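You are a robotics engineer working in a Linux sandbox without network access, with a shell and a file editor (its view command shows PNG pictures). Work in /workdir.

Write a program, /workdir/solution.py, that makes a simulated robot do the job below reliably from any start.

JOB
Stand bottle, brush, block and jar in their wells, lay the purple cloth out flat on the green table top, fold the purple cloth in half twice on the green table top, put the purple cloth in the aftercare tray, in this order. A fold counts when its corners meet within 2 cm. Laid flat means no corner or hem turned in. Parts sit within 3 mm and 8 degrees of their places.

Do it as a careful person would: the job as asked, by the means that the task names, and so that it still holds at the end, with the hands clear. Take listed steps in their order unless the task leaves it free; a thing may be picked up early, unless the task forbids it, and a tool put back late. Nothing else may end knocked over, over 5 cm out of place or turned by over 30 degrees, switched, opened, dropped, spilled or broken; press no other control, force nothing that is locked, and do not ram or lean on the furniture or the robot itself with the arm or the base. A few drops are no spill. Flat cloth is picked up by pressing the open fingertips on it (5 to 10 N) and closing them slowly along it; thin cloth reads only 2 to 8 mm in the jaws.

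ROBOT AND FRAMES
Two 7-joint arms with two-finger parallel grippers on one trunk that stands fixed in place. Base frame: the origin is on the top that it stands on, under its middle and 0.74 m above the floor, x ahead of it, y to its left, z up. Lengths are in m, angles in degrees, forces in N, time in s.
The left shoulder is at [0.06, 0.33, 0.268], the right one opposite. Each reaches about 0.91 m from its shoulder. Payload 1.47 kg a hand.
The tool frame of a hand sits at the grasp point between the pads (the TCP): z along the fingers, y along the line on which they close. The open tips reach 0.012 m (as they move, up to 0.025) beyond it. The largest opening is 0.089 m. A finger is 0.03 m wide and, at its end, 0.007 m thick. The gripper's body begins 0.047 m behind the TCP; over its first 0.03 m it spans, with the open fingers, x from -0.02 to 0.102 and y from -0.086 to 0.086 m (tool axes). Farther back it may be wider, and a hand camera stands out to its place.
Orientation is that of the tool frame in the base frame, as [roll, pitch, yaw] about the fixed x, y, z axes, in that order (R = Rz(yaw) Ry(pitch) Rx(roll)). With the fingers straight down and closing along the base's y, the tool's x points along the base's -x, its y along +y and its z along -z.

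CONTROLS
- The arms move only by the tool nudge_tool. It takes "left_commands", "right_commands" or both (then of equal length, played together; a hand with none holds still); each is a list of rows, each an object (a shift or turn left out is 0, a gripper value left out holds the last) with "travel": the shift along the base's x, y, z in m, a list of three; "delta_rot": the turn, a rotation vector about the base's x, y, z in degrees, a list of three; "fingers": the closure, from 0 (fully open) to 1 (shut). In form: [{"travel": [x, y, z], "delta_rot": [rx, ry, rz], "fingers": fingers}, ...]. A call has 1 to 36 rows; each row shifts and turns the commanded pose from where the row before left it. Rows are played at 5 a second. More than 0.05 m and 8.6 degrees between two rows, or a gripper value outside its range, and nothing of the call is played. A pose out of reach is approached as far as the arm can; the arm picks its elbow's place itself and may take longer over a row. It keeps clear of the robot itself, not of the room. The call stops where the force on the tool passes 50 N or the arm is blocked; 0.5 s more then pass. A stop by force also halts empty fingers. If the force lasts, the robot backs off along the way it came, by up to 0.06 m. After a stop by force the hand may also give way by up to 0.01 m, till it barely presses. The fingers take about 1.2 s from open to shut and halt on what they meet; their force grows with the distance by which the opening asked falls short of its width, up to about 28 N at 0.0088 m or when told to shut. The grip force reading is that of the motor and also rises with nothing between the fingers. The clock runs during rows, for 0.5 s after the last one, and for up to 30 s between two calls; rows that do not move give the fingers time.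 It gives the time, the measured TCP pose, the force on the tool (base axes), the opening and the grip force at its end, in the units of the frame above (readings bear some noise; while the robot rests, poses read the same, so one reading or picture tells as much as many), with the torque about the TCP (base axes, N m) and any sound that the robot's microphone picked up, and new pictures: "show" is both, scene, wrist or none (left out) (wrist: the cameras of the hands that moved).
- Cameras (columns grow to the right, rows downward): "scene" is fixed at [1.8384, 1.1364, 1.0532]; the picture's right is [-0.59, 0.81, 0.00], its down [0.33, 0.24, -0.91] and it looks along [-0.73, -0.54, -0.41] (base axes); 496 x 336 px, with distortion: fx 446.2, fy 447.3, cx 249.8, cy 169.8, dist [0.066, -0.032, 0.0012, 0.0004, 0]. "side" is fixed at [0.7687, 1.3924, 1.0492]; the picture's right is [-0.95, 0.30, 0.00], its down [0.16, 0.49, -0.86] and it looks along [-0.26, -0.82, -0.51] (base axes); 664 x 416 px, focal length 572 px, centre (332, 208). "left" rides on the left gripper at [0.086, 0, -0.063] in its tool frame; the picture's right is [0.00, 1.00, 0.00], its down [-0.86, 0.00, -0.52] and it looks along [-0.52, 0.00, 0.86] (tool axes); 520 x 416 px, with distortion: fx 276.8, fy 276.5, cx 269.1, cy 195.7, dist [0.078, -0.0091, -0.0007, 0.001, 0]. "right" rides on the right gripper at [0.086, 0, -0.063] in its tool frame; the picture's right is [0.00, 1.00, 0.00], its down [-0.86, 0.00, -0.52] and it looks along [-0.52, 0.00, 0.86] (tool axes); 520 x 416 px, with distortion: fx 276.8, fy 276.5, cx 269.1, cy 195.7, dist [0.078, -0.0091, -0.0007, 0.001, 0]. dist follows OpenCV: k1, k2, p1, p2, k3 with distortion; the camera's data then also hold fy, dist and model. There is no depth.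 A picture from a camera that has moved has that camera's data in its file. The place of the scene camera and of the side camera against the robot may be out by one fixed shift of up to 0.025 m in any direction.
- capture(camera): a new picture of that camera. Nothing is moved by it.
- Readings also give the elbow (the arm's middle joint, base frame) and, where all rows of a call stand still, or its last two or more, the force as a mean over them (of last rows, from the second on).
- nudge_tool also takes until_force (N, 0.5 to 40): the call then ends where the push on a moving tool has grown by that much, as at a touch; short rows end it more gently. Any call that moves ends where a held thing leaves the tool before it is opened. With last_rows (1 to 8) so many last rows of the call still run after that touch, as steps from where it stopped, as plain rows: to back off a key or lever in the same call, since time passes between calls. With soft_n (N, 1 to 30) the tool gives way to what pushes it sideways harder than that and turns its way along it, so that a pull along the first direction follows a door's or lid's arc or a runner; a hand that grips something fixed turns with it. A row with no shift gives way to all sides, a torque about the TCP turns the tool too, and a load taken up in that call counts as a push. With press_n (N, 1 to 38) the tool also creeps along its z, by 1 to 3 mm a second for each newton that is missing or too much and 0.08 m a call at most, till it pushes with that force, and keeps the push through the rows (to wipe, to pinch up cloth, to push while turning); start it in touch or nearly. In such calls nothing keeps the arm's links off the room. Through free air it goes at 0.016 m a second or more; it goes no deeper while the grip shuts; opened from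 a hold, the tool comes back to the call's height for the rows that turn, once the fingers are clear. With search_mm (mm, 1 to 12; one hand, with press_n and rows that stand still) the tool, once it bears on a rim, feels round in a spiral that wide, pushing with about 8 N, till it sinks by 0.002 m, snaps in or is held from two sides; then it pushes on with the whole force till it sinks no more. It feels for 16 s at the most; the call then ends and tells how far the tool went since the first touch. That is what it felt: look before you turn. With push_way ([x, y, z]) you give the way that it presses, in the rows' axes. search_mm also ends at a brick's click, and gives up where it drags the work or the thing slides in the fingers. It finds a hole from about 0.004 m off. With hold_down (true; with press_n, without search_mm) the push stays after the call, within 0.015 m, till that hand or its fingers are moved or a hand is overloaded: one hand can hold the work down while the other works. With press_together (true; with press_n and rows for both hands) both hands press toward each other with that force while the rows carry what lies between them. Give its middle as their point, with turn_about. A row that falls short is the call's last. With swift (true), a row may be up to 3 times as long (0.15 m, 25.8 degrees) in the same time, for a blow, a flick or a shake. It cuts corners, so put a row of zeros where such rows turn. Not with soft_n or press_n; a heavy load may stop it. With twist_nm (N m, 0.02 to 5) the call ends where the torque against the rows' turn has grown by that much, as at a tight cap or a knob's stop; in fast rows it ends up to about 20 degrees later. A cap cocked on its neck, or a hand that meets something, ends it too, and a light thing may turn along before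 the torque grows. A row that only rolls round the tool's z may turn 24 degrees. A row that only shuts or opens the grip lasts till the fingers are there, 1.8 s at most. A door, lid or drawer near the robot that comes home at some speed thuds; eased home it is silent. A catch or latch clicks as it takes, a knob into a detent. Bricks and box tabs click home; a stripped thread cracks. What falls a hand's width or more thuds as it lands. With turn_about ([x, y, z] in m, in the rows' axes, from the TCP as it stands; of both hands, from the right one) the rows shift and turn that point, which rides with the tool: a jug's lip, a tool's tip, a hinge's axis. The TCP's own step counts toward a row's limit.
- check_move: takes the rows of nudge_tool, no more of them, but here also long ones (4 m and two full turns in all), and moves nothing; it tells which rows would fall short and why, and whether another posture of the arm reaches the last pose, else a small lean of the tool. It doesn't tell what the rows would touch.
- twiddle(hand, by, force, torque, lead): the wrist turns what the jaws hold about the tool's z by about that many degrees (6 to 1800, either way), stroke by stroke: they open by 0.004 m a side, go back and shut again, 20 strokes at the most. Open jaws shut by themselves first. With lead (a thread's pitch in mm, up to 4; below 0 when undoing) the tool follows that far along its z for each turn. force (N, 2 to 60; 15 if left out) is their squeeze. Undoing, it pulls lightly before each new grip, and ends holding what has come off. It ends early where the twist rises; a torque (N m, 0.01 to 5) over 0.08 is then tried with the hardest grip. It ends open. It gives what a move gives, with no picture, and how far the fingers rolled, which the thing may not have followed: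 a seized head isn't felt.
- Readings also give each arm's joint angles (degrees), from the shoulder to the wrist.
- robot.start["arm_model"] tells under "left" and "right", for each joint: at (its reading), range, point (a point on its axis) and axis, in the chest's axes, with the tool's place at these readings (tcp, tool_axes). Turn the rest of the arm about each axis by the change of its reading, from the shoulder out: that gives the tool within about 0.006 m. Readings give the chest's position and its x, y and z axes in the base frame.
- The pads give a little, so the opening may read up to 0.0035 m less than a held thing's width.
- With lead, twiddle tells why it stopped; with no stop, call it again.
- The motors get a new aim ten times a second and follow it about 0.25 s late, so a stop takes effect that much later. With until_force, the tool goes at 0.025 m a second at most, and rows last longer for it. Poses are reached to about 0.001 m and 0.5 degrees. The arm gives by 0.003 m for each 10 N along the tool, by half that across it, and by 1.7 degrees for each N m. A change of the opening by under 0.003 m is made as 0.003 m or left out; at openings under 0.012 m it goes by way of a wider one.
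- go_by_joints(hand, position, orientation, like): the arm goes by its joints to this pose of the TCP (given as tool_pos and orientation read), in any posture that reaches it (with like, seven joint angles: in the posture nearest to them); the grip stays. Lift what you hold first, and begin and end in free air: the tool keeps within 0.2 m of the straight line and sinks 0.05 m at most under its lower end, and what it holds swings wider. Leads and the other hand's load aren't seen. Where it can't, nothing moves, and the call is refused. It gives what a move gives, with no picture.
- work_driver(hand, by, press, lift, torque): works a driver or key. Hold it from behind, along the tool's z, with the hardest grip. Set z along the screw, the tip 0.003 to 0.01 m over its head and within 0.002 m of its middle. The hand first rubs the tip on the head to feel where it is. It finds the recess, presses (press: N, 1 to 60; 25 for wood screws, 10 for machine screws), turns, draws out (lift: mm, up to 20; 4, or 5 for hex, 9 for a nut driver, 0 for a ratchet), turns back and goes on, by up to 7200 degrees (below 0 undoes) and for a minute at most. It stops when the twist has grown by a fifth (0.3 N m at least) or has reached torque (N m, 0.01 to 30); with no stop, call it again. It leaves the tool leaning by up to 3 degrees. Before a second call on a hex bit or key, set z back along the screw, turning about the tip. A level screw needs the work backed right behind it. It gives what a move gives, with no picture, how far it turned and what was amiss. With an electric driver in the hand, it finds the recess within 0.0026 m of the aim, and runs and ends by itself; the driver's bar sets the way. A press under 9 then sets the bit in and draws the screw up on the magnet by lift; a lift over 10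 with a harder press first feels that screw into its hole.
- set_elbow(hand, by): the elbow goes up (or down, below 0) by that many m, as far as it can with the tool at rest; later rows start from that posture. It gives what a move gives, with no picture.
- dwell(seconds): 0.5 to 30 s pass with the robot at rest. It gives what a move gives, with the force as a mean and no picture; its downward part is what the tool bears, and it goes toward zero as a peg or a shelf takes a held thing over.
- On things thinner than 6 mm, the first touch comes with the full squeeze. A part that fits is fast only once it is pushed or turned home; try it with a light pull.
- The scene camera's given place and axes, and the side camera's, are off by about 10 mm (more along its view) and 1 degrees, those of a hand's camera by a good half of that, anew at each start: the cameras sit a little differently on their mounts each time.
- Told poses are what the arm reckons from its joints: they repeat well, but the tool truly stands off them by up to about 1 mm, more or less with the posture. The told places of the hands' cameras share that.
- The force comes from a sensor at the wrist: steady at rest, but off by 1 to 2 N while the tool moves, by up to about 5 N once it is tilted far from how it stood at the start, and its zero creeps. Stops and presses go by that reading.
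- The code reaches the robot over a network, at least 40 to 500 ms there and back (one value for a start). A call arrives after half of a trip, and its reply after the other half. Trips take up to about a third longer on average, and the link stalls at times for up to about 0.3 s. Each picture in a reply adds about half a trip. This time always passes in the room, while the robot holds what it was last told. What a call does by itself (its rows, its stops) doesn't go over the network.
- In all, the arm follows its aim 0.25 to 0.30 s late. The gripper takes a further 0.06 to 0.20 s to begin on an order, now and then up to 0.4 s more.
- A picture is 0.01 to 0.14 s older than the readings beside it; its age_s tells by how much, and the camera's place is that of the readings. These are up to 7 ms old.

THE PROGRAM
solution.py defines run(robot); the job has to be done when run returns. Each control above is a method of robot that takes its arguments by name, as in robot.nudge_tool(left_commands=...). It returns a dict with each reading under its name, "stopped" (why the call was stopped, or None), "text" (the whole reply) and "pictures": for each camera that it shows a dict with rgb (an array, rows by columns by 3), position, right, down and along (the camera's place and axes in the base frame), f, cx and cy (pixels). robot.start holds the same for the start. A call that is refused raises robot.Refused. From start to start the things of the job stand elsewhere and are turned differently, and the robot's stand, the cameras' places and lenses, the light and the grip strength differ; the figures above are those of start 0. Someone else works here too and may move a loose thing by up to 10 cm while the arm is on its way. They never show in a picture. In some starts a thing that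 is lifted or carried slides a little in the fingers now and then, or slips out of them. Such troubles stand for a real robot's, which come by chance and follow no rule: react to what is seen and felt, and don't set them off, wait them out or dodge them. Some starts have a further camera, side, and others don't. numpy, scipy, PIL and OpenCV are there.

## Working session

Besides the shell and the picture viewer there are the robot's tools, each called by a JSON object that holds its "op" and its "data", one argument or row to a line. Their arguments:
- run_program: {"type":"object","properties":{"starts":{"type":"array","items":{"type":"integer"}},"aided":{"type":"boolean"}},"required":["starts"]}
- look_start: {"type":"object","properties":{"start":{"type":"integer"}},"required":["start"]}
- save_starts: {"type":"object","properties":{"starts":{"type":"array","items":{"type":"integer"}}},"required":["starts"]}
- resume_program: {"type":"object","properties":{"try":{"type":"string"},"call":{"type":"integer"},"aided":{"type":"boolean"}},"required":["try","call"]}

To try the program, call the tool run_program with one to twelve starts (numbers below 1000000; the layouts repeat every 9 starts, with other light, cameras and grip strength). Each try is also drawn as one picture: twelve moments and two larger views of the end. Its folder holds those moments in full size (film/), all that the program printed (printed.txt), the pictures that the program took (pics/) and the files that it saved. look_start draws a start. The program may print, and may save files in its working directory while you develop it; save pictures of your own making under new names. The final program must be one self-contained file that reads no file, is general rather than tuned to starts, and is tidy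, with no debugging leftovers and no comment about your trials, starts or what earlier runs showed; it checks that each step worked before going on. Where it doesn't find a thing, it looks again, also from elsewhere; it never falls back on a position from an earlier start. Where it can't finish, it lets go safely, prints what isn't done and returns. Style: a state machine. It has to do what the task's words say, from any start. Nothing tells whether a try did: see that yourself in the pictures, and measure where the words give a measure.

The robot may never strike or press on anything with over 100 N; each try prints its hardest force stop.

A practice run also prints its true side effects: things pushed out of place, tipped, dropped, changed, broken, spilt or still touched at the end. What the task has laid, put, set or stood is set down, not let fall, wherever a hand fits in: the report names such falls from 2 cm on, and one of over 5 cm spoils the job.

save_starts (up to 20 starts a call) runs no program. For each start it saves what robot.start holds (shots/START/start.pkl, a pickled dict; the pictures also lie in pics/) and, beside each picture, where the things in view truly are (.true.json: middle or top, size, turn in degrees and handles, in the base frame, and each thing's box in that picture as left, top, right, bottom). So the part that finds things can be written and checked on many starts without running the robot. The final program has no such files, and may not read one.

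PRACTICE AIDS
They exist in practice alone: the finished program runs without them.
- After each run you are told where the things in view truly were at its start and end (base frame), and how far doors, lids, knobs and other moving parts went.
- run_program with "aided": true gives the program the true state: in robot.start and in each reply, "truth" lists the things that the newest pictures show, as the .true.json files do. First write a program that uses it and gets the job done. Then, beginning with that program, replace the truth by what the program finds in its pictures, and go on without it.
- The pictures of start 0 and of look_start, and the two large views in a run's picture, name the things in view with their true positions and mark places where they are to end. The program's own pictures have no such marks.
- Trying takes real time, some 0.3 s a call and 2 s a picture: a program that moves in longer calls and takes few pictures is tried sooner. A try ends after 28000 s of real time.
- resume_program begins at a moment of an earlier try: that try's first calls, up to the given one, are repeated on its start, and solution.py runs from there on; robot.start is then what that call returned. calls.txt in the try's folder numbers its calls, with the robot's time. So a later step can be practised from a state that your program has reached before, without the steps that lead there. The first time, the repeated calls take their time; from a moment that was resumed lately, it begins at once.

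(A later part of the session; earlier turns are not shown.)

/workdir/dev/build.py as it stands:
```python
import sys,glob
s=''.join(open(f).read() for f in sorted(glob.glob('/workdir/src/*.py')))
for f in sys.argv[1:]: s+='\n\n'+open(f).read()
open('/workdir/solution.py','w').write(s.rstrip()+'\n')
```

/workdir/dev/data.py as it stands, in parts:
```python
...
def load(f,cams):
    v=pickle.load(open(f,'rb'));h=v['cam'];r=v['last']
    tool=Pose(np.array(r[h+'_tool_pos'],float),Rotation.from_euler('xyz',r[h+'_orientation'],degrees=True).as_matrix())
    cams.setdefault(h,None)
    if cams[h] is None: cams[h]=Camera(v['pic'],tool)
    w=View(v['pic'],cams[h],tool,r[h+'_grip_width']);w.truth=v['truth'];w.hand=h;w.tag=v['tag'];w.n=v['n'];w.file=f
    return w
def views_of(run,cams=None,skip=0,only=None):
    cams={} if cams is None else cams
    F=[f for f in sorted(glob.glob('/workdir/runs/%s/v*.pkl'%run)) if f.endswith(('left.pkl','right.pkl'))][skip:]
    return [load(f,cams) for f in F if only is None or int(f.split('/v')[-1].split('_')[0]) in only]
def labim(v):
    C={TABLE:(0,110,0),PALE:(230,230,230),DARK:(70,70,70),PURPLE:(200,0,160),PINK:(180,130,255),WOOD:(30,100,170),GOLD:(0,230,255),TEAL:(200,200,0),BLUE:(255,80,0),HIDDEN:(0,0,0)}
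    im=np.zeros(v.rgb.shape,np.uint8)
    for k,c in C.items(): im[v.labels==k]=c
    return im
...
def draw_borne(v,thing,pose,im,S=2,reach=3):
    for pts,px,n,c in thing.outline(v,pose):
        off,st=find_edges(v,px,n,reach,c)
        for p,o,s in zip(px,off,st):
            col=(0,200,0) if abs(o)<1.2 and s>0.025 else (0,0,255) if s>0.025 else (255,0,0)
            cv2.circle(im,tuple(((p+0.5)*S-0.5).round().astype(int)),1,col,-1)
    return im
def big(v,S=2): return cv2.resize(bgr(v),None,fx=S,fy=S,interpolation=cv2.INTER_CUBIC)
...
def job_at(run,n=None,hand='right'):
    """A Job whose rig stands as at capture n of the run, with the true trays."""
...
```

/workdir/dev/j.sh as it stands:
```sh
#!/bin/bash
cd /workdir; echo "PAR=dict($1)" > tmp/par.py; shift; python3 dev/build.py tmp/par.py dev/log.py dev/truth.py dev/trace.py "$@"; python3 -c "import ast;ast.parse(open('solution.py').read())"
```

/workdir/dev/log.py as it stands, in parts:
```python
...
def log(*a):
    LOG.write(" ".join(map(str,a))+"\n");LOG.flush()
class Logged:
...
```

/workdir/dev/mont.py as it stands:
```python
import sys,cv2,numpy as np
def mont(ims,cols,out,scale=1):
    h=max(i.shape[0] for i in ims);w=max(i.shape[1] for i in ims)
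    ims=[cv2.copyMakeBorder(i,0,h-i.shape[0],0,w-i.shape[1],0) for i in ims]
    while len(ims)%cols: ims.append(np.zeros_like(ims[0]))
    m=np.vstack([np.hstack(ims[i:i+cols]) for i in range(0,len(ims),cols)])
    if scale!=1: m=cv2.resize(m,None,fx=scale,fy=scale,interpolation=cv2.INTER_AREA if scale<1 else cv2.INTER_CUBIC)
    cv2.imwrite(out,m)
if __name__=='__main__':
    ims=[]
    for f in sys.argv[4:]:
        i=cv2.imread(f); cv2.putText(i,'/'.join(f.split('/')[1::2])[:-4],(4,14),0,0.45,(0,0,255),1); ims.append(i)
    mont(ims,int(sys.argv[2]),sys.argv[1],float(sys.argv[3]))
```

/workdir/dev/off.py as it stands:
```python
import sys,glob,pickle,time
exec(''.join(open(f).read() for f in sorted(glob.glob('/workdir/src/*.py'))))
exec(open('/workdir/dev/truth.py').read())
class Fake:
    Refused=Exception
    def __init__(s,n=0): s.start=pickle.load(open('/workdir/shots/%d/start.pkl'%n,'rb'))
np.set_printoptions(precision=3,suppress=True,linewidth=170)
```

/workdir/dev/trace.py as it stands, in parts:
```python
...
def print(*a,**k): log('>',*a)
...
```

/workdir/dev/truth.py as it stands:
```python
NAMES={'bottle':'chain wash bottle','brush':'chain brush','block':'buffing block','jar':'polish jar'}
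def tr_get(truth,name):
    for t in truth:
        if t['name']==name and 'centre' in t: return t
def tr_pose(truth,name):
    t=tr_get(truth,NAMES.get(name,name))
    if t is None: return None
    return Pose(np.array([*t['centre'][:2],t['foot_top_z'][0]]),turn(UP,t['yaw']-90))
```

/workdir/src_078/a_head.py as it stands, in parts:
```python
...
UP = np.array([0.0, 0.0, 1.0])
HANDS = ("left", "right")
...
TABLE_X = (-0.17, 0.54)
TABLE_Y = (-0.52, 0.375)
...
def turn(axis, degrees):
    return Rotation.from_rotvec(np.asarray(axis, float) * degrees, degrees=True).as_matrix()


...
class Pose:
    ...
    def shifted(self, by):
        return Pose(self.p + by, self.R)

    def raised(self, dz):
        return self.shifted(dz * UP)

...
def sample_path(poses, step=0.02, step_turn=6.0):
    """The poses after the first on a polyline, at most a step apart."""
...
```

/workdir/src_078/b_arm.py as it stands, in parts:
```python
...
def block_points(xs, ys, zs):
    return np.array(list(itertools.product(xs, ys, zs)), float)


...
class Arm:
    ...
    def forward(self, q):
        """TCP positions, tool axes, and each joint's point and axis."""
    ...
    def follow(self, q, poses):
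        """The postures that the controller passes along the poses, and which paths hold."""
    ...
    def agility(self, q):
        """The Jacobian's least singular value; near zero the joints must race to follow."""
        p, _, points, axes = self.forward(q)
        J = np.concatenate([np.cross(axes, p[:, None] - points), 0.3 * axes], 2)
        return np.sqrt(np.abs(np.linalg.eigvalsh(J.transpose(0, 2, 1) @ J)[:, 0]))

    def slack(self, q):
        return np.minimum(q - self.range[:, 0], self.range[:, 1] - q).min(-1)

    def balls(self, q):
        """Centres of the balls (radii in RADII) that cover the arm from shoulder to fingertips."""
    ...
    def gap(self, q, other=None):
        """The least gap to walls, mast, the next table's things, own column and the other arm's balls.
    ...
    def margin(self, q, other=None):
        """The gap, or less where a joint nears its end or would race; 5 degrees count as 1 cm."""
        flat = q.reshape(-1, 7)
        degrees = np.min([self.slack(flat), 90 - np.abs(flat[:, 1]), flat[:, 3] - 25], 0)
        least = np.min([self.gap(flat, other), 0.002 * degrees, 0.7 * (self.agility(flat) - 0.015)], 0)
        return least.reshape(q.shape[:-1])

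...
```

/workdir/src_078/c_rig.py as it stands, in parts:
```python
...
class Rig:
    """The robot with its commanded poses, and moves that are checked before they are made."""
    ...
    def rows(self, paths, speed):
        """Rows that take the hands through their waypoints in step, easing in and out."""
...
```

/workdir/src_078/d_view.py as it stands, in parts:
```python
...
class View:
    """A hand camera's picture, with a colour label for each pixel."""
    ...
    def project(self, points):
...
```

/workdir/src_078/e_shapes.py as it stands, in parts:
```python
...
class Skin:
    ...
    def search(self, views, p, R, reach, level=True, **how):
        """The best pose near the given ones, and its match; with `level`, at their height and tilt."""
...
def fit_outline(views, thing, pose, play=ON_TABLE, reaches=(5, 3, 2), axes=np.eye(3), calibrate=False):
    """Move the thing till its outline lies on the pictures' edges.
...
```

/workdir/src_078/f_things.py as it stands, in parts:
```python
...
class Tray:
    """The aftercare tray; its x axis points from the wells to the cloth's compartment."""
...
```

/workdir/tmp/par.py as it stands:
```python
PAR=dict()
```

```bash
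cd /workdir && for s in 73 78 79; do echo == $s; grep -E "^> [A-Z_]+:|Not done|Error|Traceback|File " runs/081_start$s/log.txt | cut -c1-200 | uniq -c| head -14; done; echo == 80;  grep -E "STATE|^> [A-Z_]+:|Not done|TRUE cloth|> cloth" runs/081_start80/log.txt | sed -n '/FIND_CLOTH/,$p' | grep -v "STATE FIND" | cut -c1-170 | head -50
```

```text
== 73
      1 > SEAT_PART: the arm fell short
      5 > LET_GO: the arm fell short
      1 > Not done: stand the jar in its well, lay the cloth flat, fold it once, fold it a second time, put it in the aftercare tray.
      1 > FINISH: the arm fell short
== 78
      1 > DRAW_CLOTH: the fingers have not caught the cloth
      1 > LET_GO: stopped in row 1 (left hand): the held thing left the tool; the commanded pose is now the measured one
      5 > LAY_FLAT: the arms cannot take this together
      1 > Not done: lay the cloth flat, fold it once, fold it a second time, put it in the aftercare tray.
== 79
      5 > SURVEY: the right camera's pictures of the tray do not agree
      1 > Not done: stand the bottle in its well, stand the brush in its well, stand the block in its well, stand the jar in its well, lay the cloth flat, fold it once, fold it a second time, put it in the af
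== 80
> cloth [[0.207, 0.1441], [0.4666, 0.1603], [0.4671, 0.327], [0.1983, 0.2986]] [0.26   0.1667 0.2702 0.1548] 0.598
> TRUE cloth [[447, 180, 1], [468, 328, 3], [196, 300, 1], [207, 143, 7]] dist [149, 278, 243, 273, 320, 157] {'lies_open': 0.61}
STATE MAKE_ROOM 224.5 n 97
STATE DRAW_CLOTH 244.2 n 106
> cloth [[0.3305, -0.2754], [0.4999, -0.1628], [0.4549, 0.0054], [0.1941, -0.0789]] [0.2034 0.1741 0.2741 0.2392] 0.743
> TRUE cloth [[429, -112, 1], [457, 7, 3], [192, -80, 1], [336, -221, 1]] dist [122, 239, 143, 279, 258, 202] {'lies_open': 0.77}
STATE LAY_FLAT 273.9 n 117
> cloth [[0.341, -0.2671], [0.5475, -0.2642], [0.5467, 0.0056], [0.3462, 0.0029]] [0.2065 0.2699 0.2005 0.2701] 0.742
> TRUE cloth [[341, -269, 4], [550, -269, -66], [551, 6, -67], [352, 0, 16]] dist [220, 353, 269, 275, 344, 216] {'lies_open': 0.8}
STATE PULL_BACK 318.1 n 134
> cloth [[0.2489, -0.2666], [0.5226, -0.2733], [0.5291, 0.0012], [0.2664, 0.0081]] [0.2738 0.2745 0.2628 0.2753] 0.983
> TRUE cloth [[249, -269, 4], [524, -276, 1], [531, 3, 1], [268, -1, 10]] dist [275, 392, 269, 279, 376, 263] {'lies_open': 1.0}
STATE LAY_FLAT 360.2 n 153
> cloth [[0.3541, -0.2695], [0.5471, -0.2617], [0.5487, 0.0094], [0.362, 0.006]] [0.1931 0.2711 0.1867 0.2756] 0.694
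> TRUE cloth [[352, -271, 4], [547, -267, -80], [554, 9, -77], [363, -4, 10]] dist [212, 355, 267, 276, 333, 210] {'lies_open': 0.76}
STATE PULL_BACK 417.9 n 173
> cloth [[0.2491, -0.2732], [0.5229, -0.2694], [0.5212, 0.004], [0.2587, 0.0037]] [0.2739 0.2735 0.2625 0.2771] 0.987
> TRUE cloth [[248, -274, 4], [524, -272, 2], [523, 6, 1], [260, -6, 9]] dist [276, 392, 268, 278, 375, 263] {'lies_open': 1.0}
STATE LAY_FLAT 469.7 n 194
> cloth [[0.3427, -0.2684], [0.5495, -0.2626], [0.5474, 0.0099], [0.3524, 0.0072]] [0.2069 0.2726 0.195  0.2757] 0.737
> TRUE cloth [[340, -270, 4], [552, -268, -66], [550, 7, -69], [353, -3, 9]] dist [223, 355, 267, 275, 340, 212] {'lies_open': 0.8}
STATE PULL_BACK 527.2 n 215
> cloth [[0.248, -0.2703], [0.5198, -0.273], [0.5254, 0.0014], [0.2625, 0.0064]] [0.2719 0.2744 0.263  0.2771] 0.987
> TRUE cloth [[247, -273, 4], [522, -275, 1], [527, 3, 1], [263, -5, 9]] dist [275, 393, 269, 278, 374, 264] {'lies_open': 1.0}
STATE LAY_FLAT 576.5 n 238
> cloth [[0.352, -0.2685], [0.5467, -0.2632], [0.5475, 0.0089], [0.364, 0.007]] [0.1948 0.272  0.1834 0.2758] 0.695
> TRUE cloth [[351, -271, 4], [550, -268, -79], [548, 5, -81], [364, -3, 9]] dist [216, 350, 268, 273, 336, 205] {'lies_open': 0.76}
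STATE PULL_BACK 634.7 n 259
> cloth [[0.2494, -0.2714], [0.5233, -0.2689], [0.5241, 0.0057], [0.261, 0.0057]] [0.2738 0.2746 0.2631 0.2773] 0.989
> TRUE cloth [[249, -273, 4], [525, -271, 1], [526, 7, 1], [263, -5, 9]] dist [276, 394, 268, 278, 373, 263] {'lies_open': 1.0}
STATE LAY_FLAT 685.3 n 279
> cloth [[0.3408, -0.2702], [0.5495, -0.2642], [0.5475, 0.0086], [0.3539, 0.0064]] [0.2088 0.2727 0.1936 0.2769] 0.737
> TRUE cloth [[340, -272, 4], [552, -269, -65], [551, 6, -69], [354, -5, 9]] dist [223, 357, 267, 275, 338, 212] {'lies_open': 0.8}
STATE PULL_BACK 743.2 n 300
> cloth [[0.2509, -0.2718], [0.5229, -0.2705], [0.5258, 0.004], [0.2629, 0.0053]] [0.272  0.2745 0.263  0.2774] 0.989
> TRUE cloth [[250, -274, 4], [524, -272, 2], [528, 5, 1], [264, -5, 9]] dist [274, 394, 269, 277, 373, 264] {'lies_open': 1.0}
STATE LAY_FLAT 802.5 n 324
> cloth [[0.3522, -0.2705], [0.5471, -0.2631], [0.5483, 0.0098], [0.3615, 0.005]] [0.1951 0.2728 0.1868 0.2757] 0.699
> TRUE cloth [[351, -272, 3], [551, -266, -78], [552, 9, -78], [363, -4, 9]] dist [216, 355, 268, 275, 334, 208] {'lies_open': 0.76}
STATE PULL_BACK 860.2 n 345
> cloth [[0.2518, -0.2733], [0.5223, -0.2697], [0.5258, 0.0043], [0.2613, 0.0044]] [0.2705 0.274  0.2644 0.2779] 0.989
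> TRUE cloth [[251, -274, 4], [525, -270, 2], [527, 7, 1], [263, -5, 9]] dist [274, 394, 269, 277, 373, 264] {'lies_open': 1.0}
STATE LAY_FLAT 912.5 n 367
> cloth [[0.3435, -0.2696], [0.5499, -0.2639], [0.5485, 0.0095], [0.3554, 0.0068]] [0.2065 0.2734 0.1931 0.2767] 0.733
> TRUE cloth [[342, -271, 4], [553, -268, -66], [551, 8, -69], [355, -4, 9]] dist [222, 356, 267, 276, 338, 211] {'lies_open': 0.8}
STATE PULL_BACK 970.6 n 388
> cloth [[0.2499, -0.2728], [0.523, -0.27], [0.5259, 0.0029], [0.2618, 0.0042]] [0.2731 0.2728 0.2641 0.2772] 0.989
> TRUE cloth [[250, -274, 4], [525, -272, 1], [527, 5, 1], [264, -6, 9]] dist [275, 393, 268, 277, 373, 263] {'lies_open': 1.0}
STATE LAY_FLAT 1016.2 n 408
> cloth [[0.3436, -0.2704], [0.5497, -0.2639], [0.5474, 0.0084], [0.3565, 0.0053]] [0.2062 0.2723 0.1909 0.276 ] 0.727
```

```bash
cd /workdir && python3 dev/cl.py 081_start80 081_start78 >/dev/null; python3 -c "
import cv2;im=cv2.imread('tmp/m.png');print(im.shape)"; cat dev/cl.py; sed -n '/STATE SEAT_PART/,$p' runs/081_start73/log.txt | tail -32 | cut -c1-210
```

```text
(3064, 1532, 3)
# cl.py RUN... : rectified top views of every FIND_CLOTH capture
exec(open('/workdir/dev/data.py').read())
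def top(v,x0=0.14,x1=0.58,y0=-0.36,y1=0.08,res=0.00115,z=0.002):
    xs=np.arange(x1,x0,-res);ys=np.arange(y1,y0,-res)
    P=np.stack(np.broadcast_arrays(xs[:,None],ys[None,:],z),-1);px=v.project(P).astype(np.float32)
    im=cv2.remap(bgr(v),px[...,0],px[...,1],cv2.INTER_CUBIC)
    c=v.truth and tr_get(v.truth,'purple cloth')
    if c:
        for p in c['own_corners']: cv2.circle(im,(int((y1-p[1])/res),int((x1-p[0])/res)),4,(0,255,255),1)
    return im
if __name__=='__main__':
    ims=[]
    for a in sys.argv[1:]:
        run,_,ns=a.partition(':');V,fit=calibrated(run)
        for n,v in V.items():
            if (str(n) in ns.split(',')) if ns else (v.tag=='FIND_CLOTH' and v.hand=='right'):
                im=top(v);cv2.putText(im,'%s #%d'%(run,n),(3,14),0,0.45,(0,0,0),1);ims.append(im)
    while len(ims)%4: ims.append(ims[0]*0)
    cv2.imwrite('/workdir/tmp/m.png',np.vstack([np.hstack(ims[i:i+4]) for i in range(0,len(ims),4)]))
  #77 capture right SEAT_PART
> in hand [0.48, 0.65]
> slide [ 0.0039 -0.     -0.001 ] [-0.0012  2.713  -0.0044]
> foot 0.96 55 [ 0.     -0.0001  0.    ]
> well 0.71 63 [ 0.001  -0.0003  0.    ]
> TRUE jar err of held-seat (mm) [0.9 3.2 3.7]
> step [-0.009  -0.005  -0.0357] [ 2.0337 -1.3023 -0.023 ]
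  #78 214s nudge  r p[0.197, -0.3148, 0.0856] F[0.3, 0.4, -0.6] w0.0400 q[-40, -18, 54, 158, -172, -41, 126]  
  #79 216s nudge {'until_force': 5} r p[0.1974, -0.3144, 0.0839] F[-0.1, 0.4, -0.8] w0.0400 q[-40, -17, 55, 158, -172, -41, 126] STOP stopped in row 4 (right hand): the force on the tool changed by as much as w
  #80 236s nudge {'press_n': 6, 'search_mm': 4, 'push_way': [0, 0, -1]} r p[0.1975, -0.3143, 0.0625] F[-2.3, 1.4, 6.1] w0.0400 q[-52, -13, 69, 158, -174, -36, 129]  
  #81 238s nudge  r p[0.1974, -0.3145, 0.0625] F[0.3, 0.4, 0.1] w0.0493 q[-51, -13, 68, 158, -174, -36, 129]  
  #82 239s nudge  r p[0.1988, -0.3144, 0.0677] F[0.3, 0.2, 0.0] w0.0493 q[-50, -14, 65, 158, -173, -37, 128]  
> SEAT_PART: the arm fell short
STATE LET_GO 239.4 n 82
  #83 240s nudge  r p[0.1988, -0.3143, 0.0677] F[0.1, 0.5, 0.0] w0.0493 q[-50, -14, 66, 158, -173, -37, 128]  
> LET_GO: the arm fell short
STATE LET_GO 240.4 n 83
  #84 242s nudge  r p[0.1988, -0.3143, 0.0677] F[0.2, 0.4, 0.1] w0.0493 q[-50, -14, 66, 158, -173, -37, 128]  
> LET_GO: the arm fell short
STATE LET_GO 241.5 n 84
  #85 242s nudge  r p[0.1988, -0.3143, 0.0677] F[0.1, 0.4, -0.1] w0.0493 q[-50, -14, 66, 158, -173, -37, 128]  
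> LET_GO: the arm fell short
STATE LET_GO 242.5 n 85
  #86 244s nudge  r p[0.1988, -0.3143, 0.0677] F[0.1, 0.3, -0.1] w0.0493 q[-50, -14, 66, 158, -173, -37, 128]  
> LET_GO: the arm fell short
STATE LET_GO 243.6 n 86
  #87 245s nudge  r p[0.1988, -0.3143, 0.0677] F[0.1, 0.3, -0.4] w0.0493 q[-50, -14, 66, 158, -173, -37, 128]  
> LET_GO: the arm fell short
STATE FINISH 244.6 n 87
> Not done: stand the jar in its well, lay the cloth flat, fold it once, fold it a second time, put it in the aftercare tray.
  #88 246s nudge  r p[0.1988, -0.3143, 0.0677] F[0.2, 0.4, -0.1] w0.0493 q[-50, -14, 66, 158, -173, -37, 128]  
> FINISH: the arm fell short
```

```bash
cd /workdir && grep -n "STATE REACH_PART" runs/081_start73/log.txt | tail -2; sed -n '/#64/,/#77/p' runs/081_start73/log.txt | cut -c1-180; python3 - <<'E'
exec(open('/workdir/dev/data.py').read())
j=job_at('081_start73');a=j.rig.arms['right'];print(a.range.tolist())
for q in ([-40,-18,54,158,-172,-41,126],[-52,-13,69,158,-174,-36,129],[-50,-14,66,158,-173,-37,128]):
    q=np.array([q],float);print(a.slack(q),a.gap(q),a.agility(q),a.margin(q))
    p,R=a.forward(q)[:2];P=Pose(p[0],R[0])
    path,held=a.follow(q,sample_path([P,P.raised(0.07)]));print(path[0].round(0),held,a.margin(path)[0].round(3))
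E
grep -i "fell\|short\|limit" runs/081_start73/calls.txt runs/081_start73/printed.txt | head
```

```text
92:STATE REACH_PART 141.2 n 49
126:STATE REACH_PART 185.3 n 68
  #64 178s nudge  r p[0.195, -0.363, 0.0915] F[-0.1, 0.5, -0.2] w0.0301 q[-58, -28, 32, 165, -159, -41, 45]  
  #65 181s nudge {'until_force': 5} r p[0.1961, -0.3639, 0.0649] F[-0.1, 0.0, 0.9] w0.0301 q[-60, -21, 35, 166, -159, -33, 46] STOP stopped in row 10 (right hand): the force on the
  #66 183s nudge  r p[0.1953, -0.3629, 0.0646] F[0.1, 0.3, 0.0] w0.0381 q[-60, -21, 35, 166, -158, -34, 46]  
  #67 185s nudge  r p[0.1955, -0.3631, 0.1345] F[-0.4, 0.2, -0.3] w0.0381 q[-56, -34, 27, 161, -161, -52, 46]  
STATE CHECK_PART 185.3 n 67
  #68 capture right CHECK_PART
> sits block 0.75 0.92 [0.001  0.003  0.0061]
STATE REACH_PART 185.3 n 68
  #69 192s nudge  r p[0.4874, -0.2827, 0.1186] F[-0.3, 0.6, 0.1] w0.0800 q[-128, -57, 110, 90, -140, -74, 98]  
  #70 capture right REACH_PART
> found jar 1.9421828397829823 (array([ 0.4859, -0.2861,  0.021 ]), array([0., 0., 1.]))
  cpu 3.8
STATE GRIP_PART 192.5 n 70
  #71 195s nudge  r p[0.4873, -0.2828, 0.1184] F[-0.3, 0.6, 0.0] w0.0567 q[-128, -57, 110, 90, -140, -74, 98]  
  #72 199s nudge {'until_force': 6} r p[0.4878, -0.2821, 0.0539] F[-0.2, 0.4, -0.2] w0.0567 q[-130, -62, 115, 92, -136, -68, 97]  
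  #73 206s nudge  r p[0.4878, -0.2822, 0.0538] F[-0.4, 0.7, 0.1] w0.0403 q[-130, -62, 115, 92, -136, -68, 97]  
  #74 capture right GRIP_PART
> foot 0.88 56 [-0.0006 -0.0009  0.    ]
> in hand [0.81, 0.8]
STATE CARRY_PART 205.9 n 74
  #75 208s nudge  r p[0.4876, -0.2824, 0.0938] F[0.0, 0.5, -0.6] w0.0403 q[-128, -59, 111, 91, -138, -72, 97]  
  #76 211s nudge  r p[0.205, -0.3098, 0.0939] F[0.1, 0.3, -0.7] w0.0400 q[-64, -38, 69, 157, -151, -50, 97]  
STATE SEAT_PART 211.3 n 76
  #77 capture right SEAT_PART
[[-175.0, 175.0], [-116.0, 118.0], [-175.0, 175.0], [-3.0, 181.0], [-175.0, 175.0], [-95.0, 178.0], [-175.0, 175.0]]
[3.] [0.043] [0.053] [0.006]
[[ -40.  -18.   54.  158. -172.  -41.  126.]
 [ -37.  -22.   49.  157. -171.  -45.  123.]
 [ -35.  -25.   45.  156. -170.  -49.  120.]
 [ -34.  -28.   42.  155. -170.  -53.  118.]
 [ -33.  -30.   40.  154. -170.  -57.  117.]] [ True] [0.006 0.009 0.01  0.011 0.01 ]
[1.] [0.042] [0.032] [0.002]
[[ -52.  -13.   69.  158. -174.  -36.  129.]
 [ -45.  -17.   59.  158. -171.  -40.  124.]
 [ -41.  -21.   54.  157. -170.  -44.  120.]
 [ -38.  -24.   49.  156. -169.  -49.  118.]
 [ -37.  -27.   46.  155. -169.  -53.  116.]] [ True] [0.002 0.008 0.011 0.012 0.013]
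[2.] [0.043] [0.036] [0.004]
[[ -50.  -14.   66.  158. -173.  -37.  128.]
 [ -44.  -18.   58.  158. -170.  -41.  123.]
 [ -41.  -22.   52.  157. -169.  -46.  120.]
 [ -38.  -25.   48.  156. -168.  -50.  117.]
 [ -37.  -28.   45.  155. -168.  -54.  116.]] [ True] [0.004 0.009 0.012 0.013 0.013]
```

```bash
cd /workdir && cat > tmp/x.py <<'E'
def run(robot):
    try:
        r=Logged(robot);rig=Rig(r)
        up=[{'travel':[0,0,0.02]}]*4
        log(robot.check_move(right_commands=up)['text'][:900])
        for d in ([0.02,0,0],[0,0.02,0],[-0.02,0,0],[0,-0.02,0]):
            log(d,robot.check_move(right_commands=[{'travel':d}])['text'][:300])
        x=r.nudge_tool(right_commands=up[:1]);log(x['text'][:500])
        for by in (0.03,-0.06):
            try:
                x=r.set_elbow(hand='right',by=by);log(x['text'][:300],x['right_elbow'])
                log(robot.check_move(right_commands=up)['text'][:600])
            except Exception as e: log(e)
    except Exception: log(traceback.format_exc())
E
dev/j.sh "" tmp/x.py
```

```text
(no output)
```

{"op": "resume_program", "data": {
  "try": "081_start73",
  "call": 82
}}

```text
start 73: the program ran to its end; ended at 246 s after 12 calls; force stops 0; side effects: none; picture: runs/082_start73/film.png
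truly, at the start (base frame, m): aftercare tray middle [0.288, -0.376, 0.014], turned 89.0 degrees; chain wash bottle middle [0.164, -0.109, 0.04], turned 126.0 degrees; chain brush middle [0.238, -0.128, 0.038], turned 94.0 degrees; buffing block middle [0.415, -0.167, 0.03], turned 61.0 degrees; polish jar middle [0.486, -0.286, 0.021], turned 66.0 degrees; purple cloth middle [0.341, 0.232, 0.012], its own corners [[0.458, 0.135, 0.026], [0.464, 0.327, 0.003], [0.195, 0.302, 0.001], [0.205, 0.142, 0.007]], 63% lying open; green table top top [0.185, -0.073, 0.0], turned -90.0 degrees; aftercare tray top [0.32, -0.376, 0.004], turned -91.0 degrees; wooden tray middle [0.299, 0.153, 0.009], turned 81.0 degrees
truly, at the end (base frame, m): aftercare tray middle [0.286, -0.378, 0.014], turned 89.0 degrees; chain wash bottle middle [0.193, -0.445, 0.044], turned 126.0 degrees; chain brush middle [0.194, -0.403, 0.042], turned 74.0 degrees; buffing block middle [0.194, -0.365, 0.034], turned 89.0 degrees; polish jar middle [0.196, -0.317, 0.025], turned 69.0 degrees; purple cloth middle [0.341, 0.232, 0.012], its own corners [[0.458, 0.135, 0.026], [0.464, 0.327, 0.003], [0.195, 0.302, 0.001], [0.205, 0.142, 0.007]], 63% lying open; green table top top [0.185, -0.073, 0.0], turned -90.0 degrees; aftercare tray top [0.318, -0.379, 0.004], turned -91.0 degrees; wooden tray middle [0.299, 0.153, 0.009], turned 81.0 degrees; battery pack middle [0.27, 0.468, 0.025], turned 90.0 degrees; red lead middle [0.385, 0.538, 0.003]; lens stand middle [0.269, 0.57, 0.055], turned 90.0 degrees
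```

```bash
cd /workdir && cut -c1-700 runs/082_start73/log.txt
```

```text
right hand would fall short: row 1, 2, 3, 4 (row 1: the arm would meet the robot's body; short by 0.02 m and 0.0 degrees; another posture of the arm reaches the last pose)
[0.02, 0, 0] every row is in reach
[0, 0.02, 0] every row is in reach
[-0.02, 0, 0] right hand would fall short: row 1 (row 1: the arm would meet the robot's body; short by 0.02 m and 0.0 degrees; no clear posture reaches the last pose from here; it does with the tool turned by [29.0, 7.0, -5.0] degrees about the base axes)
[0, -0.02, 0] right hand would fall short: row 1 (row 1: the arm would meet the robot's body; short by 0.005 m and 0.0 degrees; another posture of the arm reaches the last pose)
  #1 243s nudge  r p[0.1989, -0.3143, 0.0677] F[-0.1, 0.1, 0.1] w0.0493 q[-50, -14, 66, 158, -173, -37, 128]  
time_s: 242.6
left_tool_pos: [0.27, 0.2002, 0.2514]
left_orientation: [-180.0, -20.1, -0.1]
left_force: [0.3, -0.8, 0.9]
left_moment: [0.11, 0.11, 0.05]
left_grip_width: 0.0887
left_grip_force: 0.1
left_joint angles: [79.7, -31.4, -18.5, 141.9, 148.7, -62.2, -103.7]
left_elbow: [0.057, 0.4422, 0.544]
right_tool_pos: [0.1989, -0.3143, 0.0677]
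right_orientation: [-179.7, 12.4, 60.1]
right_force: [-0.1, 0.1, 0.1]
right_moment: [-0.02, -0.04, 0.01]
right_grip_width: 0.0493
right_grip_force: 0.0
righ
  #2 244s set_e {'by': 0.03} r p[0.1989, -0.3143, 0.0677] F[0.3, 0.5, 0.1] w0.0493 q[-50, -14, 66, 158, -173, -37, 128]  
time_s: 243.7
left_tool_pos: [0.27, 0.2002, 0.2514]
left_orientation: [-180.0, -20.1, -0.1]
left_force: [0.1, -0.5, 1.1]
left_moment: [0.07, 0.1, 0.03]
left_grip_width: 0.0887
left_grip_force: 0.0
left_joint angles: [79.7, -31.4, -18.5, 141.9, 148.7, -62.2, -103.7]
left_elbow: [0.057, 0.4422, 0.544] [0.0641, -0.2599, 0.557]
right hand would fall short: row 1, 2, 3, 4 (row 1: the arm would meet the robot's body; short by 0.02 m and 0.0 degrees; another posture of the arm reaches the last pose)
  #3 245s set_e {'by': -0.06} r p[0.1989, -0.3143, 0.0677] F[0.2, 0.0, -0.3] w0.0493 q[-50, -14, 66, 158, -173, -37, 128]  
time_s: 245.1
left_tool_pos: [0.27, 0.2002, 0.2514]
left_orientation: [-180.0, -20.1, -0.1]
left_force: [0.3, -0.6, 1.2]
left_moment: [0.08, 0.12, 0.03]
left_grip_width: 0.0887
left_grip_force: 0.2
left_joint angles: [79.7, -31.4, -18.5, 141.9, 148.7, -62.2, -103.7]
left_elbow: [0.057, 0.4422, 0.544 [0.0641, -0.2599, 0.557]
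right hand would fall short: row 1, 2, 3, 4 (row 1: the arm would meet the robot's body; short by 0.02 m and 0.0 degrees; another posture of the arm reaches the last pose)
```

```bash
cd /workdir && cat > dev/t_n1.py <<'E'
exec(open('/workdir/dev/data.py').read())
import re
j=job_at('081_start73');a=j.rig.arms['right']
Q=[];src=[]
for f in sorted(glob.glob('/workdir/runs/0[678]*/log.txt')):
    for l in open(f):
        m=re.search(r' r p\[[^]]*\] F\[[^]]*\] w\S+ q(\[[^]]*\])',l)
        if m: Q.append(eval(m[1]));src.append(f.split('/')[3]+l[:8])
Q=np.array(Q,float);print(len(Q))
bad=np.array([[-50,-14,66,158,-173,-37,128],[-40,-18,54,158,-172,-41,126],[-64,-38,69,157,-151,-50,97]],float)
np.set_printoptions(precision=3,suppress=True,linewidth=170)
print(a.balls(bad)[0].T)
def d(q):
    c=a.balls(q);own=c-a.shoulder
    return np.linalg.norm(own,axis=-1)[:,5:],np.linalg.norm(np.where(UP,np.maximum(own,0),own),axis=-1)[:,5:]
D,E=d(Q);b,e=d(bad)
print('shoulder',b,'\n',np.percentile(D,[0,0.2,1],axis=0));print('column',e,'\n',np.percentile(E,[0,0.2,1],axis=0))
k=np.argsort(D[:,3])[:400:25]
for i in k: print(src[i],Q[i],D[i,2:6])
E
python3 dev/t_n1.py
```

```text
8199
[[ 0.06   0.037  0.04   0.065  0.084  0.163  0.214  0.257  0.3    0.308  0.223  0.215  0.21   0.204  0.25   0.252  0.156  0.198]
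 [-0.33  -0.303 -0.268 -0.261 -0.331 -0.239 -0.246 -0.252 -0.257 -0.306 -0.272 -0.285 -0.292 -0.303 -0.222 -0.33  -0.275 -0.312]
 [ 0.268  0.41   0.555  0.557  0.574  0.534  0.445  0.371  0.297  0.305  0.281  0.213  0.174  0.116  0.121  0.12   0.121  0.067]]
shoulder [[0.299 0.249 0.236 0.253 0.252 0.173 0.17  0.181 0.211 0.263 0.242 0.184 0.245]
 [0.299 0.249 0.236 0.253 0.251 0.173 0.163 0.171 0.198 0.253 0.23  0.17  0.23 ]
 [0.301 0.253 0.24  0.258 0.239 0.19  0.175 0.179 0.199 0.26  0.234 0.171 0.228]] 
 [[0.27  0.197 0.163 0.17  0.175 0.133 0.136 0.14  0.146 0.151 0.133 0.104 0.164]
 [0.274 0.204 0.172 0.18  0.189 0.14  0.14  0.145 0.154 0.162 0.175 0.12  0.173]
 [0.279 0.213 0.186 0.196 0.202 0.159 0.155 0.162 0.187 0.193 0.192 0.149 0.19 ]]
column [[0.299 0.249 0.236 0.253 0.252 0.173 0.161 0.155 0.146 0.218 0.192 0.111 0.139]
 [0.299 0.249 0.236 0.253 0.251 0.173 0.16  0.154 0.146 0.218 0.192 0.111 0.14 ]
 [0.301 0.253 0.24  0.258 0.239 0.19  0.173 0.165 0.155 0.228 0.2   0.121 0.147]] 
 [[0.27  0.197 0.163 0.17  0.175 0.133 0.135 0.136 0.118 0.137 0.119 0.082 0.101]
 [0.274 0.204 0.172 0.18  0.189 0.14  0.138 0.138 0.128 0.142 0.159 0.085 0.112]
 [0.279 0.213 0.186 0.196 0.202 0.158 0.154 0.146 0.146 0.157 0.172 0.104 0.143]]
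081_start69  #209 4 [ 22. -18.  25. 174.  56.  15.  83.] [0.163 0.17  0.211 0.229]
069_start28  #11 39 [ 22. -15.  26. 172.  55.  15.  85.] [0.172 0.18  0.221 0.24 ]
075_start3  #23 53 [ -58.  -38.   36.  170.   30.   46. -109.] [0.182 0.191 0.219 0.25 ]
066_start34  #10 36 [ 41. -11.  -3. 170.  37.  11.  91.] [0.182 0.191 0.223 0.261]
074_start51  #180 3 [ 18. -12.  22. 169.  50.  14.  82.] [0.186 0.196 0.235 0.258]
074_start52  #60 13 [ -20.  -30.   -8.  168.   12.   50. -129.] [0.191 0.201 0.217 0.26 ]
074_start45  #178 3 [ -4. -14.  46. 167.  60.  19.  75.] [0.195 0.206 0.249 0.261]
081_start73  #46 13 [  3. -14.   7. 167. 155. -33. 123.] [0.195 0.206 0.231 0.137]
078_start64  #63 15 [ -60.  -19.   36.  166. -159.  -32.   47.] [0.2   0.212 0.2   0.14 ]
081_start69  #24 46 [-16. -26.  -4. 166. -24.  46. -59.] [0.2   0.212 0.198 0.272]
069_start28  #30 43 [-78. -22.  65. 165.  40.  31. 130.] [0.204 0.217 0.25  0.28 ]
074_start46  #40 11 [  5. -21.   2. 165. 158. -40. 115.] [0.204 0.217 0.239 0.144]
074_start46  #59 15 [ -56.  -26.   30.  164. -160.  -41.   47.] [0.209 0.222 0.211 0.148]
060_start21  #45 51 [ 31.  -5.  13. 164.  39.  13.  96.] [0.209 0.222 0.255 0.29 ]
074_start53  #84 22 [ -54.  -16.   43.  163. -158.  -31.   93.] [0.214 0.227 0.215 0.156]
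071_start43  #23 46 [-10. -24. -13. 163. -26.  48. -51.] [0.214 0.227 0.211 0.285]
```

```bash
cd /workdir && cat > tmp/x.py <<'E'
def run(robot):
    try:
        r=Logged(robot);rig=Rig(r);s=rig.aim['right']
        def chk(name,path):
            x=robot.check_move(right_commands=rig.rows({'right':path},0.12)['right']);log(name,x['text'][:110],[k for k in x if k!='text'] if name=='y0' else '')
        for ax,n in ((s.R[:,1],'y'),(s.R[:,0],'x'),(s.R[:,2],'z')):
            for lean in (0,6,-6,12,-12,25,-25):
                if lean or n=='y':
                    R=turn(ax,lean)@s.R
                    chk(n+str(lean),[Pose(s.p+0.004*UP,R),Pose(s.p+0.08*UP,R)])
        for d in ([0.003,0,0],[0,0.003,0],[0.006,0,0],[0,0.006,0]):
            chk(str(d),[s.shifted(d),s.shifted(d).raised(0.08)])
    except Exception: log(traceback.format_exc())
E
dev/j.sh "" tmp/x.py
```

```text
(no output)
```

{"op": "resume_program", "data": {
  "try": "081_start73",
  "call": 82
}}

```text
start 73: the program ran to its end; ended at 246 s after 25 calls; force stops 0; side effects: none; picture: runs/083_start73/film.png
truly, at the start (base frame, m): aftercare tray middle [0.288, -0.376, 0.014], turned 89.0 degrees; chain wash bottle middle [0.164, -0.109, 0.04], turned 126.0 degrees; chain brush middle [0.238, -0.128, 0.038], turned 94.0 degrees; buffing block middle [0.415, -0.167, 0.03], turned 61.0 degrees; polish jar middle [0.486, -0.286, 0.021], turned 66.0 degrees; purple cloth middle [0.341, 0.232, 0.012], its own corners [[0.458, 0.135, 0.026], [0.464, 0.327, 0.003], [0.195, 0.302, 0.001], [0.205, 0.142, 0.007]], 63% lying open; green table top top [0.185, -0.073, 0.0], turned -90.0 degrees; aftercare tray top [0.32, -0.376, 0.004], turned -91.0 degrees; wooden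 tray middle [0.299, 0.153, 0.009], turned 81.0 degrees
truly, at the end (base frame, m): aftercare tray middle [0.286, -0.378, 0.014], turned 89.0 degrees; chain wash bottle middle [0.193, -0.445, 0.044], turned 126.0 degrees; chain brush middle [0.194, -0.403, 0.042], turned 74.0 degrees; buffing block middle [0.194, -0.365, 0.034], turned 89.0 degrees; polish jar middle [0.196, -0.317, 0.025], turned 69.0 degrees; purple cloth middle [0.341, 0.232, 0.012], its own corners [[0.458, 0.135, 0.026], [0.464, 0.327, 0.003], [0.195, 0.302, 0.001], [0.205, 0.142, 0.007]], 63% lying open; green table top top [0.185, -0.073, 0.0], turned -90.0 degrees; aftercare tray top [0.318, -0.379, 0.004], turned -91.0 degrees; wooden tray middle [0.299, 0.153, 0.009], turned 81.0 degrees; battery pack middle [0.27, 0.468, 0.025], turned 90.0 degrees; red lead middle [0.385, 0.538, 0.003]; lens stand middle [0.269, 0.57, 0.055], turned 90.0 degrees
```

```bash
cd /workdir && cut -c1-200 runs/083_start73/log.txt
```

```text
y0 every row is in reach ['stopped', 'every row is in reach', 'pictures']
y6 every row is in reach 
y-6 every row is in reach 
y12 every row is in reach 
y-12 right hand would fall short: row 7, 8 (row 7: the arm would meet the robot's body; short by 0.008 m and 0.0 de 
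y25 right hand would fall short: row 6 (row 6: the arm would meet the robot's body; short by 0.006 m and 0.0 degre 
y-25 right hand would fall short: row 9, 10 (row 9: the arm would meet the robot's body; short by 0.004 m and 0.0 d 
x6 every row is in reach 
x-6 right hand would fall short: row 1, 2, 3, 4, 5, 6 (row 1: the arm would meet the robot's body; short by 0.004  
x12 right hand would fall short: row 7 (row 7: the arm would meet the robot's body; short by 0.009 m and 0.0 degre 
x-12 right hand would fall short: row 2, 3, 4, 5, 6, 7, 8 (row 2: the arm would meet the robot's body; short by 0.0 
x25 every row is in reach 
x-25 right hand would fall short: row 2, 3, 4, 5, 6, 7, 8, 9, 10 (row 2: the arm would meet the robot's body; short 
z6 right hand would fall short: row 2 (row 2: the arm would meet the robot's body; short by 0.017 m and 0.0 degre 
z-6 every row is in reach 
z12 every row is in reach 
z-12 right hand would fall short: row 3 (row 3: the arm would meet the robot's body; short by 0.001 m and 4.0 degre 
z25 every row is in reach 
z-25 right hand would fall short: row 3, 4, 5 (row 3: the arm would meet the robot's body; short by 0.001 m and 6.0 
[0.003, 0, 0] right hand would fall short: row 2 (row 2: the arm would meet the robot's body; short by 0.016 m and 0.0 degre 
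[0, 0.003, 0] right hand would fall short: row 2 (row 2: the arm would meet the robot's body; short by 0.017 m and 0.0 degre 
[0.006, 0, 0] every row is in reach 
[0, 0.006, 0] right hand would fall short: row 2 (row 2: the arm would meet the robot's body; short by 0.017 m and 0.0 degre 
```

```bash
cd /workdir && cat > dev/t_n2.py <<'E'
exec(open('/workdir/dev/data.py').read())
cams={};V=[v for v in views_of('081_start79',cams) if v.hand=='right'][:2]
print(cams['right'].tint)
pose,m=Tray.search(V);print(m,pose and pose.p)
for g in ((0,0,0),(0,0,0.012),(0,0,-0.012)):
    cams['right'].mount=np.r_[g,0,0,0];pose,m=Tray.search(V)
    f=fit_outline(V,Tray,pose,reaches=(24,16,10,6,4,3,2),calibrate=True);print(m,f.support,f.count,f.pose.p,cams['right'].mount)
cv2.imwrite('/workdir/tmp/m.png',np.vstack([np.hstack([draw_borne(v,Tray,f.pose,big(v,1),1),labim(v)]) for v in V]))
E
python3 dev/t_n2.py
```

```text
[-0.062 -0.023]
0.5127832117801355 [ 0.547 -0.33  -0.   ]
0.5127832117801355 0.3216216216216216 370 [ 0.552 -0.34  -0.   ] [ 0.002 -0.004  0.001 -0.033  0.019 -0.153]
0.5000833826786583 0.3107769423558897 399 [ 0.547 -0.317 -0.   ] [ 0.002 -0.004  0.001  0.065 -0.112 -0.125]Traceback (most recent call last):
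  File "/workdir/dev/t_n2.py", line 7, in <module>
    f=fit_outline(V,Tray,pose,reaches=(24,16,10,6,4,3,2),calibrate=True);print(m,f.support,f.count,f.pose.p,cams['right'].mount)
  File "<string>", line 931, in fit_outline
AttributeError: 'NoneType' object has no attribute 'p'
```

```bash
cd /workdir && sed -i 's/((0,0,0),(0,0,0.012),(0,0,-0.012))/((0,0,0),)/' dev/t_n2.py && python3 dev/t_n2.py
```

```text
[-0.062 -0.023]
0.5127832117801355 [ 0.547 -0.33  -0.   ]
0.5127832117801355 0.3216216216216216 370 [ 0.552 -0.34  -0.   ] [ 0.002 -0.004  0.001 -0.033  0.019 -0.153]
```

View /workdir/tmp/m.png

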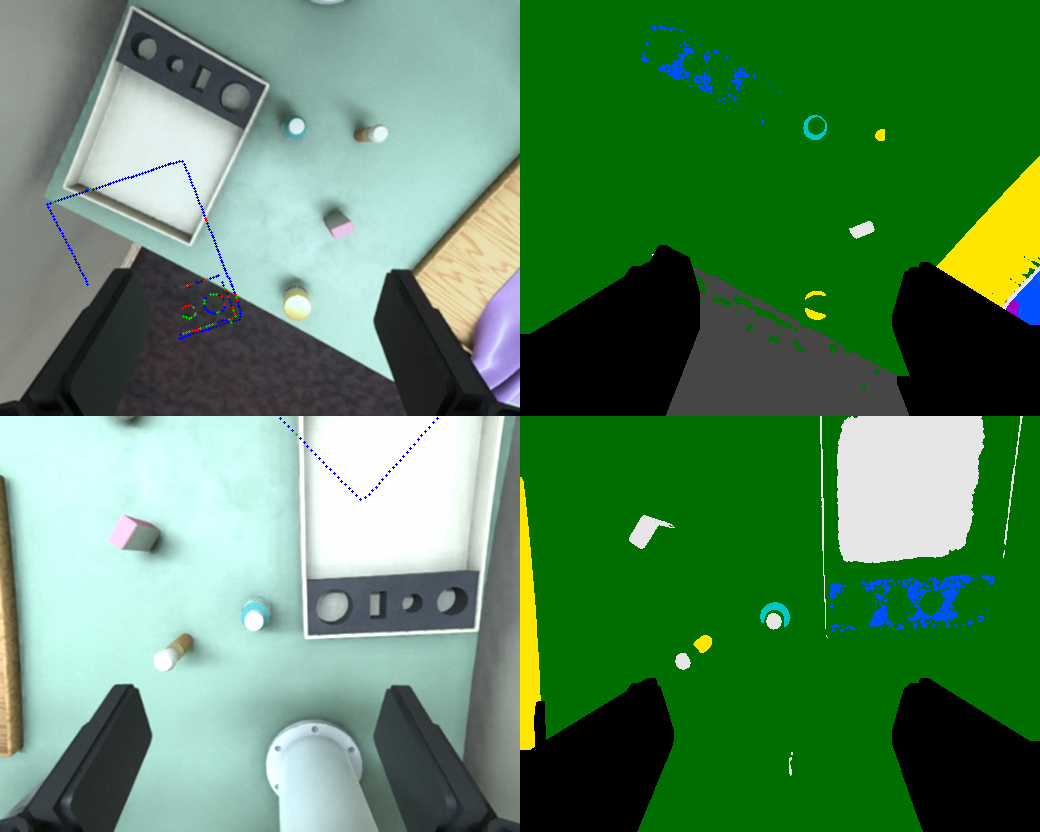

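```bash
cd /workdir && cat > dev/t_n3.py <<'E'
exec(open('/workdir/dev/data.py').read())
old=View.table_tint
def new(self,tint,light):
    grid = block_points(np.linspace(*TABLE_X, 70), np.linspace(*TABLE_Y, 90), (0,))
    column, row = np.round(self.project(grid)).astype(int).T
    seen = (column >= 0) & (column < light.shape[1]) & (row >= 0) & (row < light.shape[0])
    samples = tint[row[seen], column[seen]][light[row[seen], column[seen]] > np.median(light) - 0.3]
    usual = np.median(samples[samples[:, 0] <= np.percentile(samples[:, 0], 25)], 0)
    for reach in (0.1, 0.07, 0.07):
        usual = np.median(samples[np.linalg.norm(samples - usual, axis=1) < reach], 0)
    OUT.append((old(self,tint,light),usual,(np.linalg.norm(samples - usual, axis=1) < 0.07).mean()))
    return usual
View.table_tint=new
R=[]
for r in sorted(glob.glob('/workdir/runs/0[678]*_start*')):
    if not open(r+'/log.txt').readline().startswith('STATE SURVEY'): continue
    F=sorted(glob.glob(r+'/v*.pkl'));OUT=[]
    for h in HANDS:
        f=[f for f in F if f.endswith(h+'.pkl')]
        if f: load(f[0],{})
    for (a,b,s),h in zip(OUT,HANDS):
        R.append((*b,s))
        if np.linalg.norm(a-b)>0.01: print(r[-11:],h,a,b,round(s,2))
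R=np.array(R);print(len(R),R.min(0),R.max(0))
E
python3 dev/t_n3.py
```

```text
081_start79 right [-0.062 -0.023] [-0.233 -0.049] 0.68
116 [-0.233 -0.191  0.399] [-0.039 -0.038  0.793]
```

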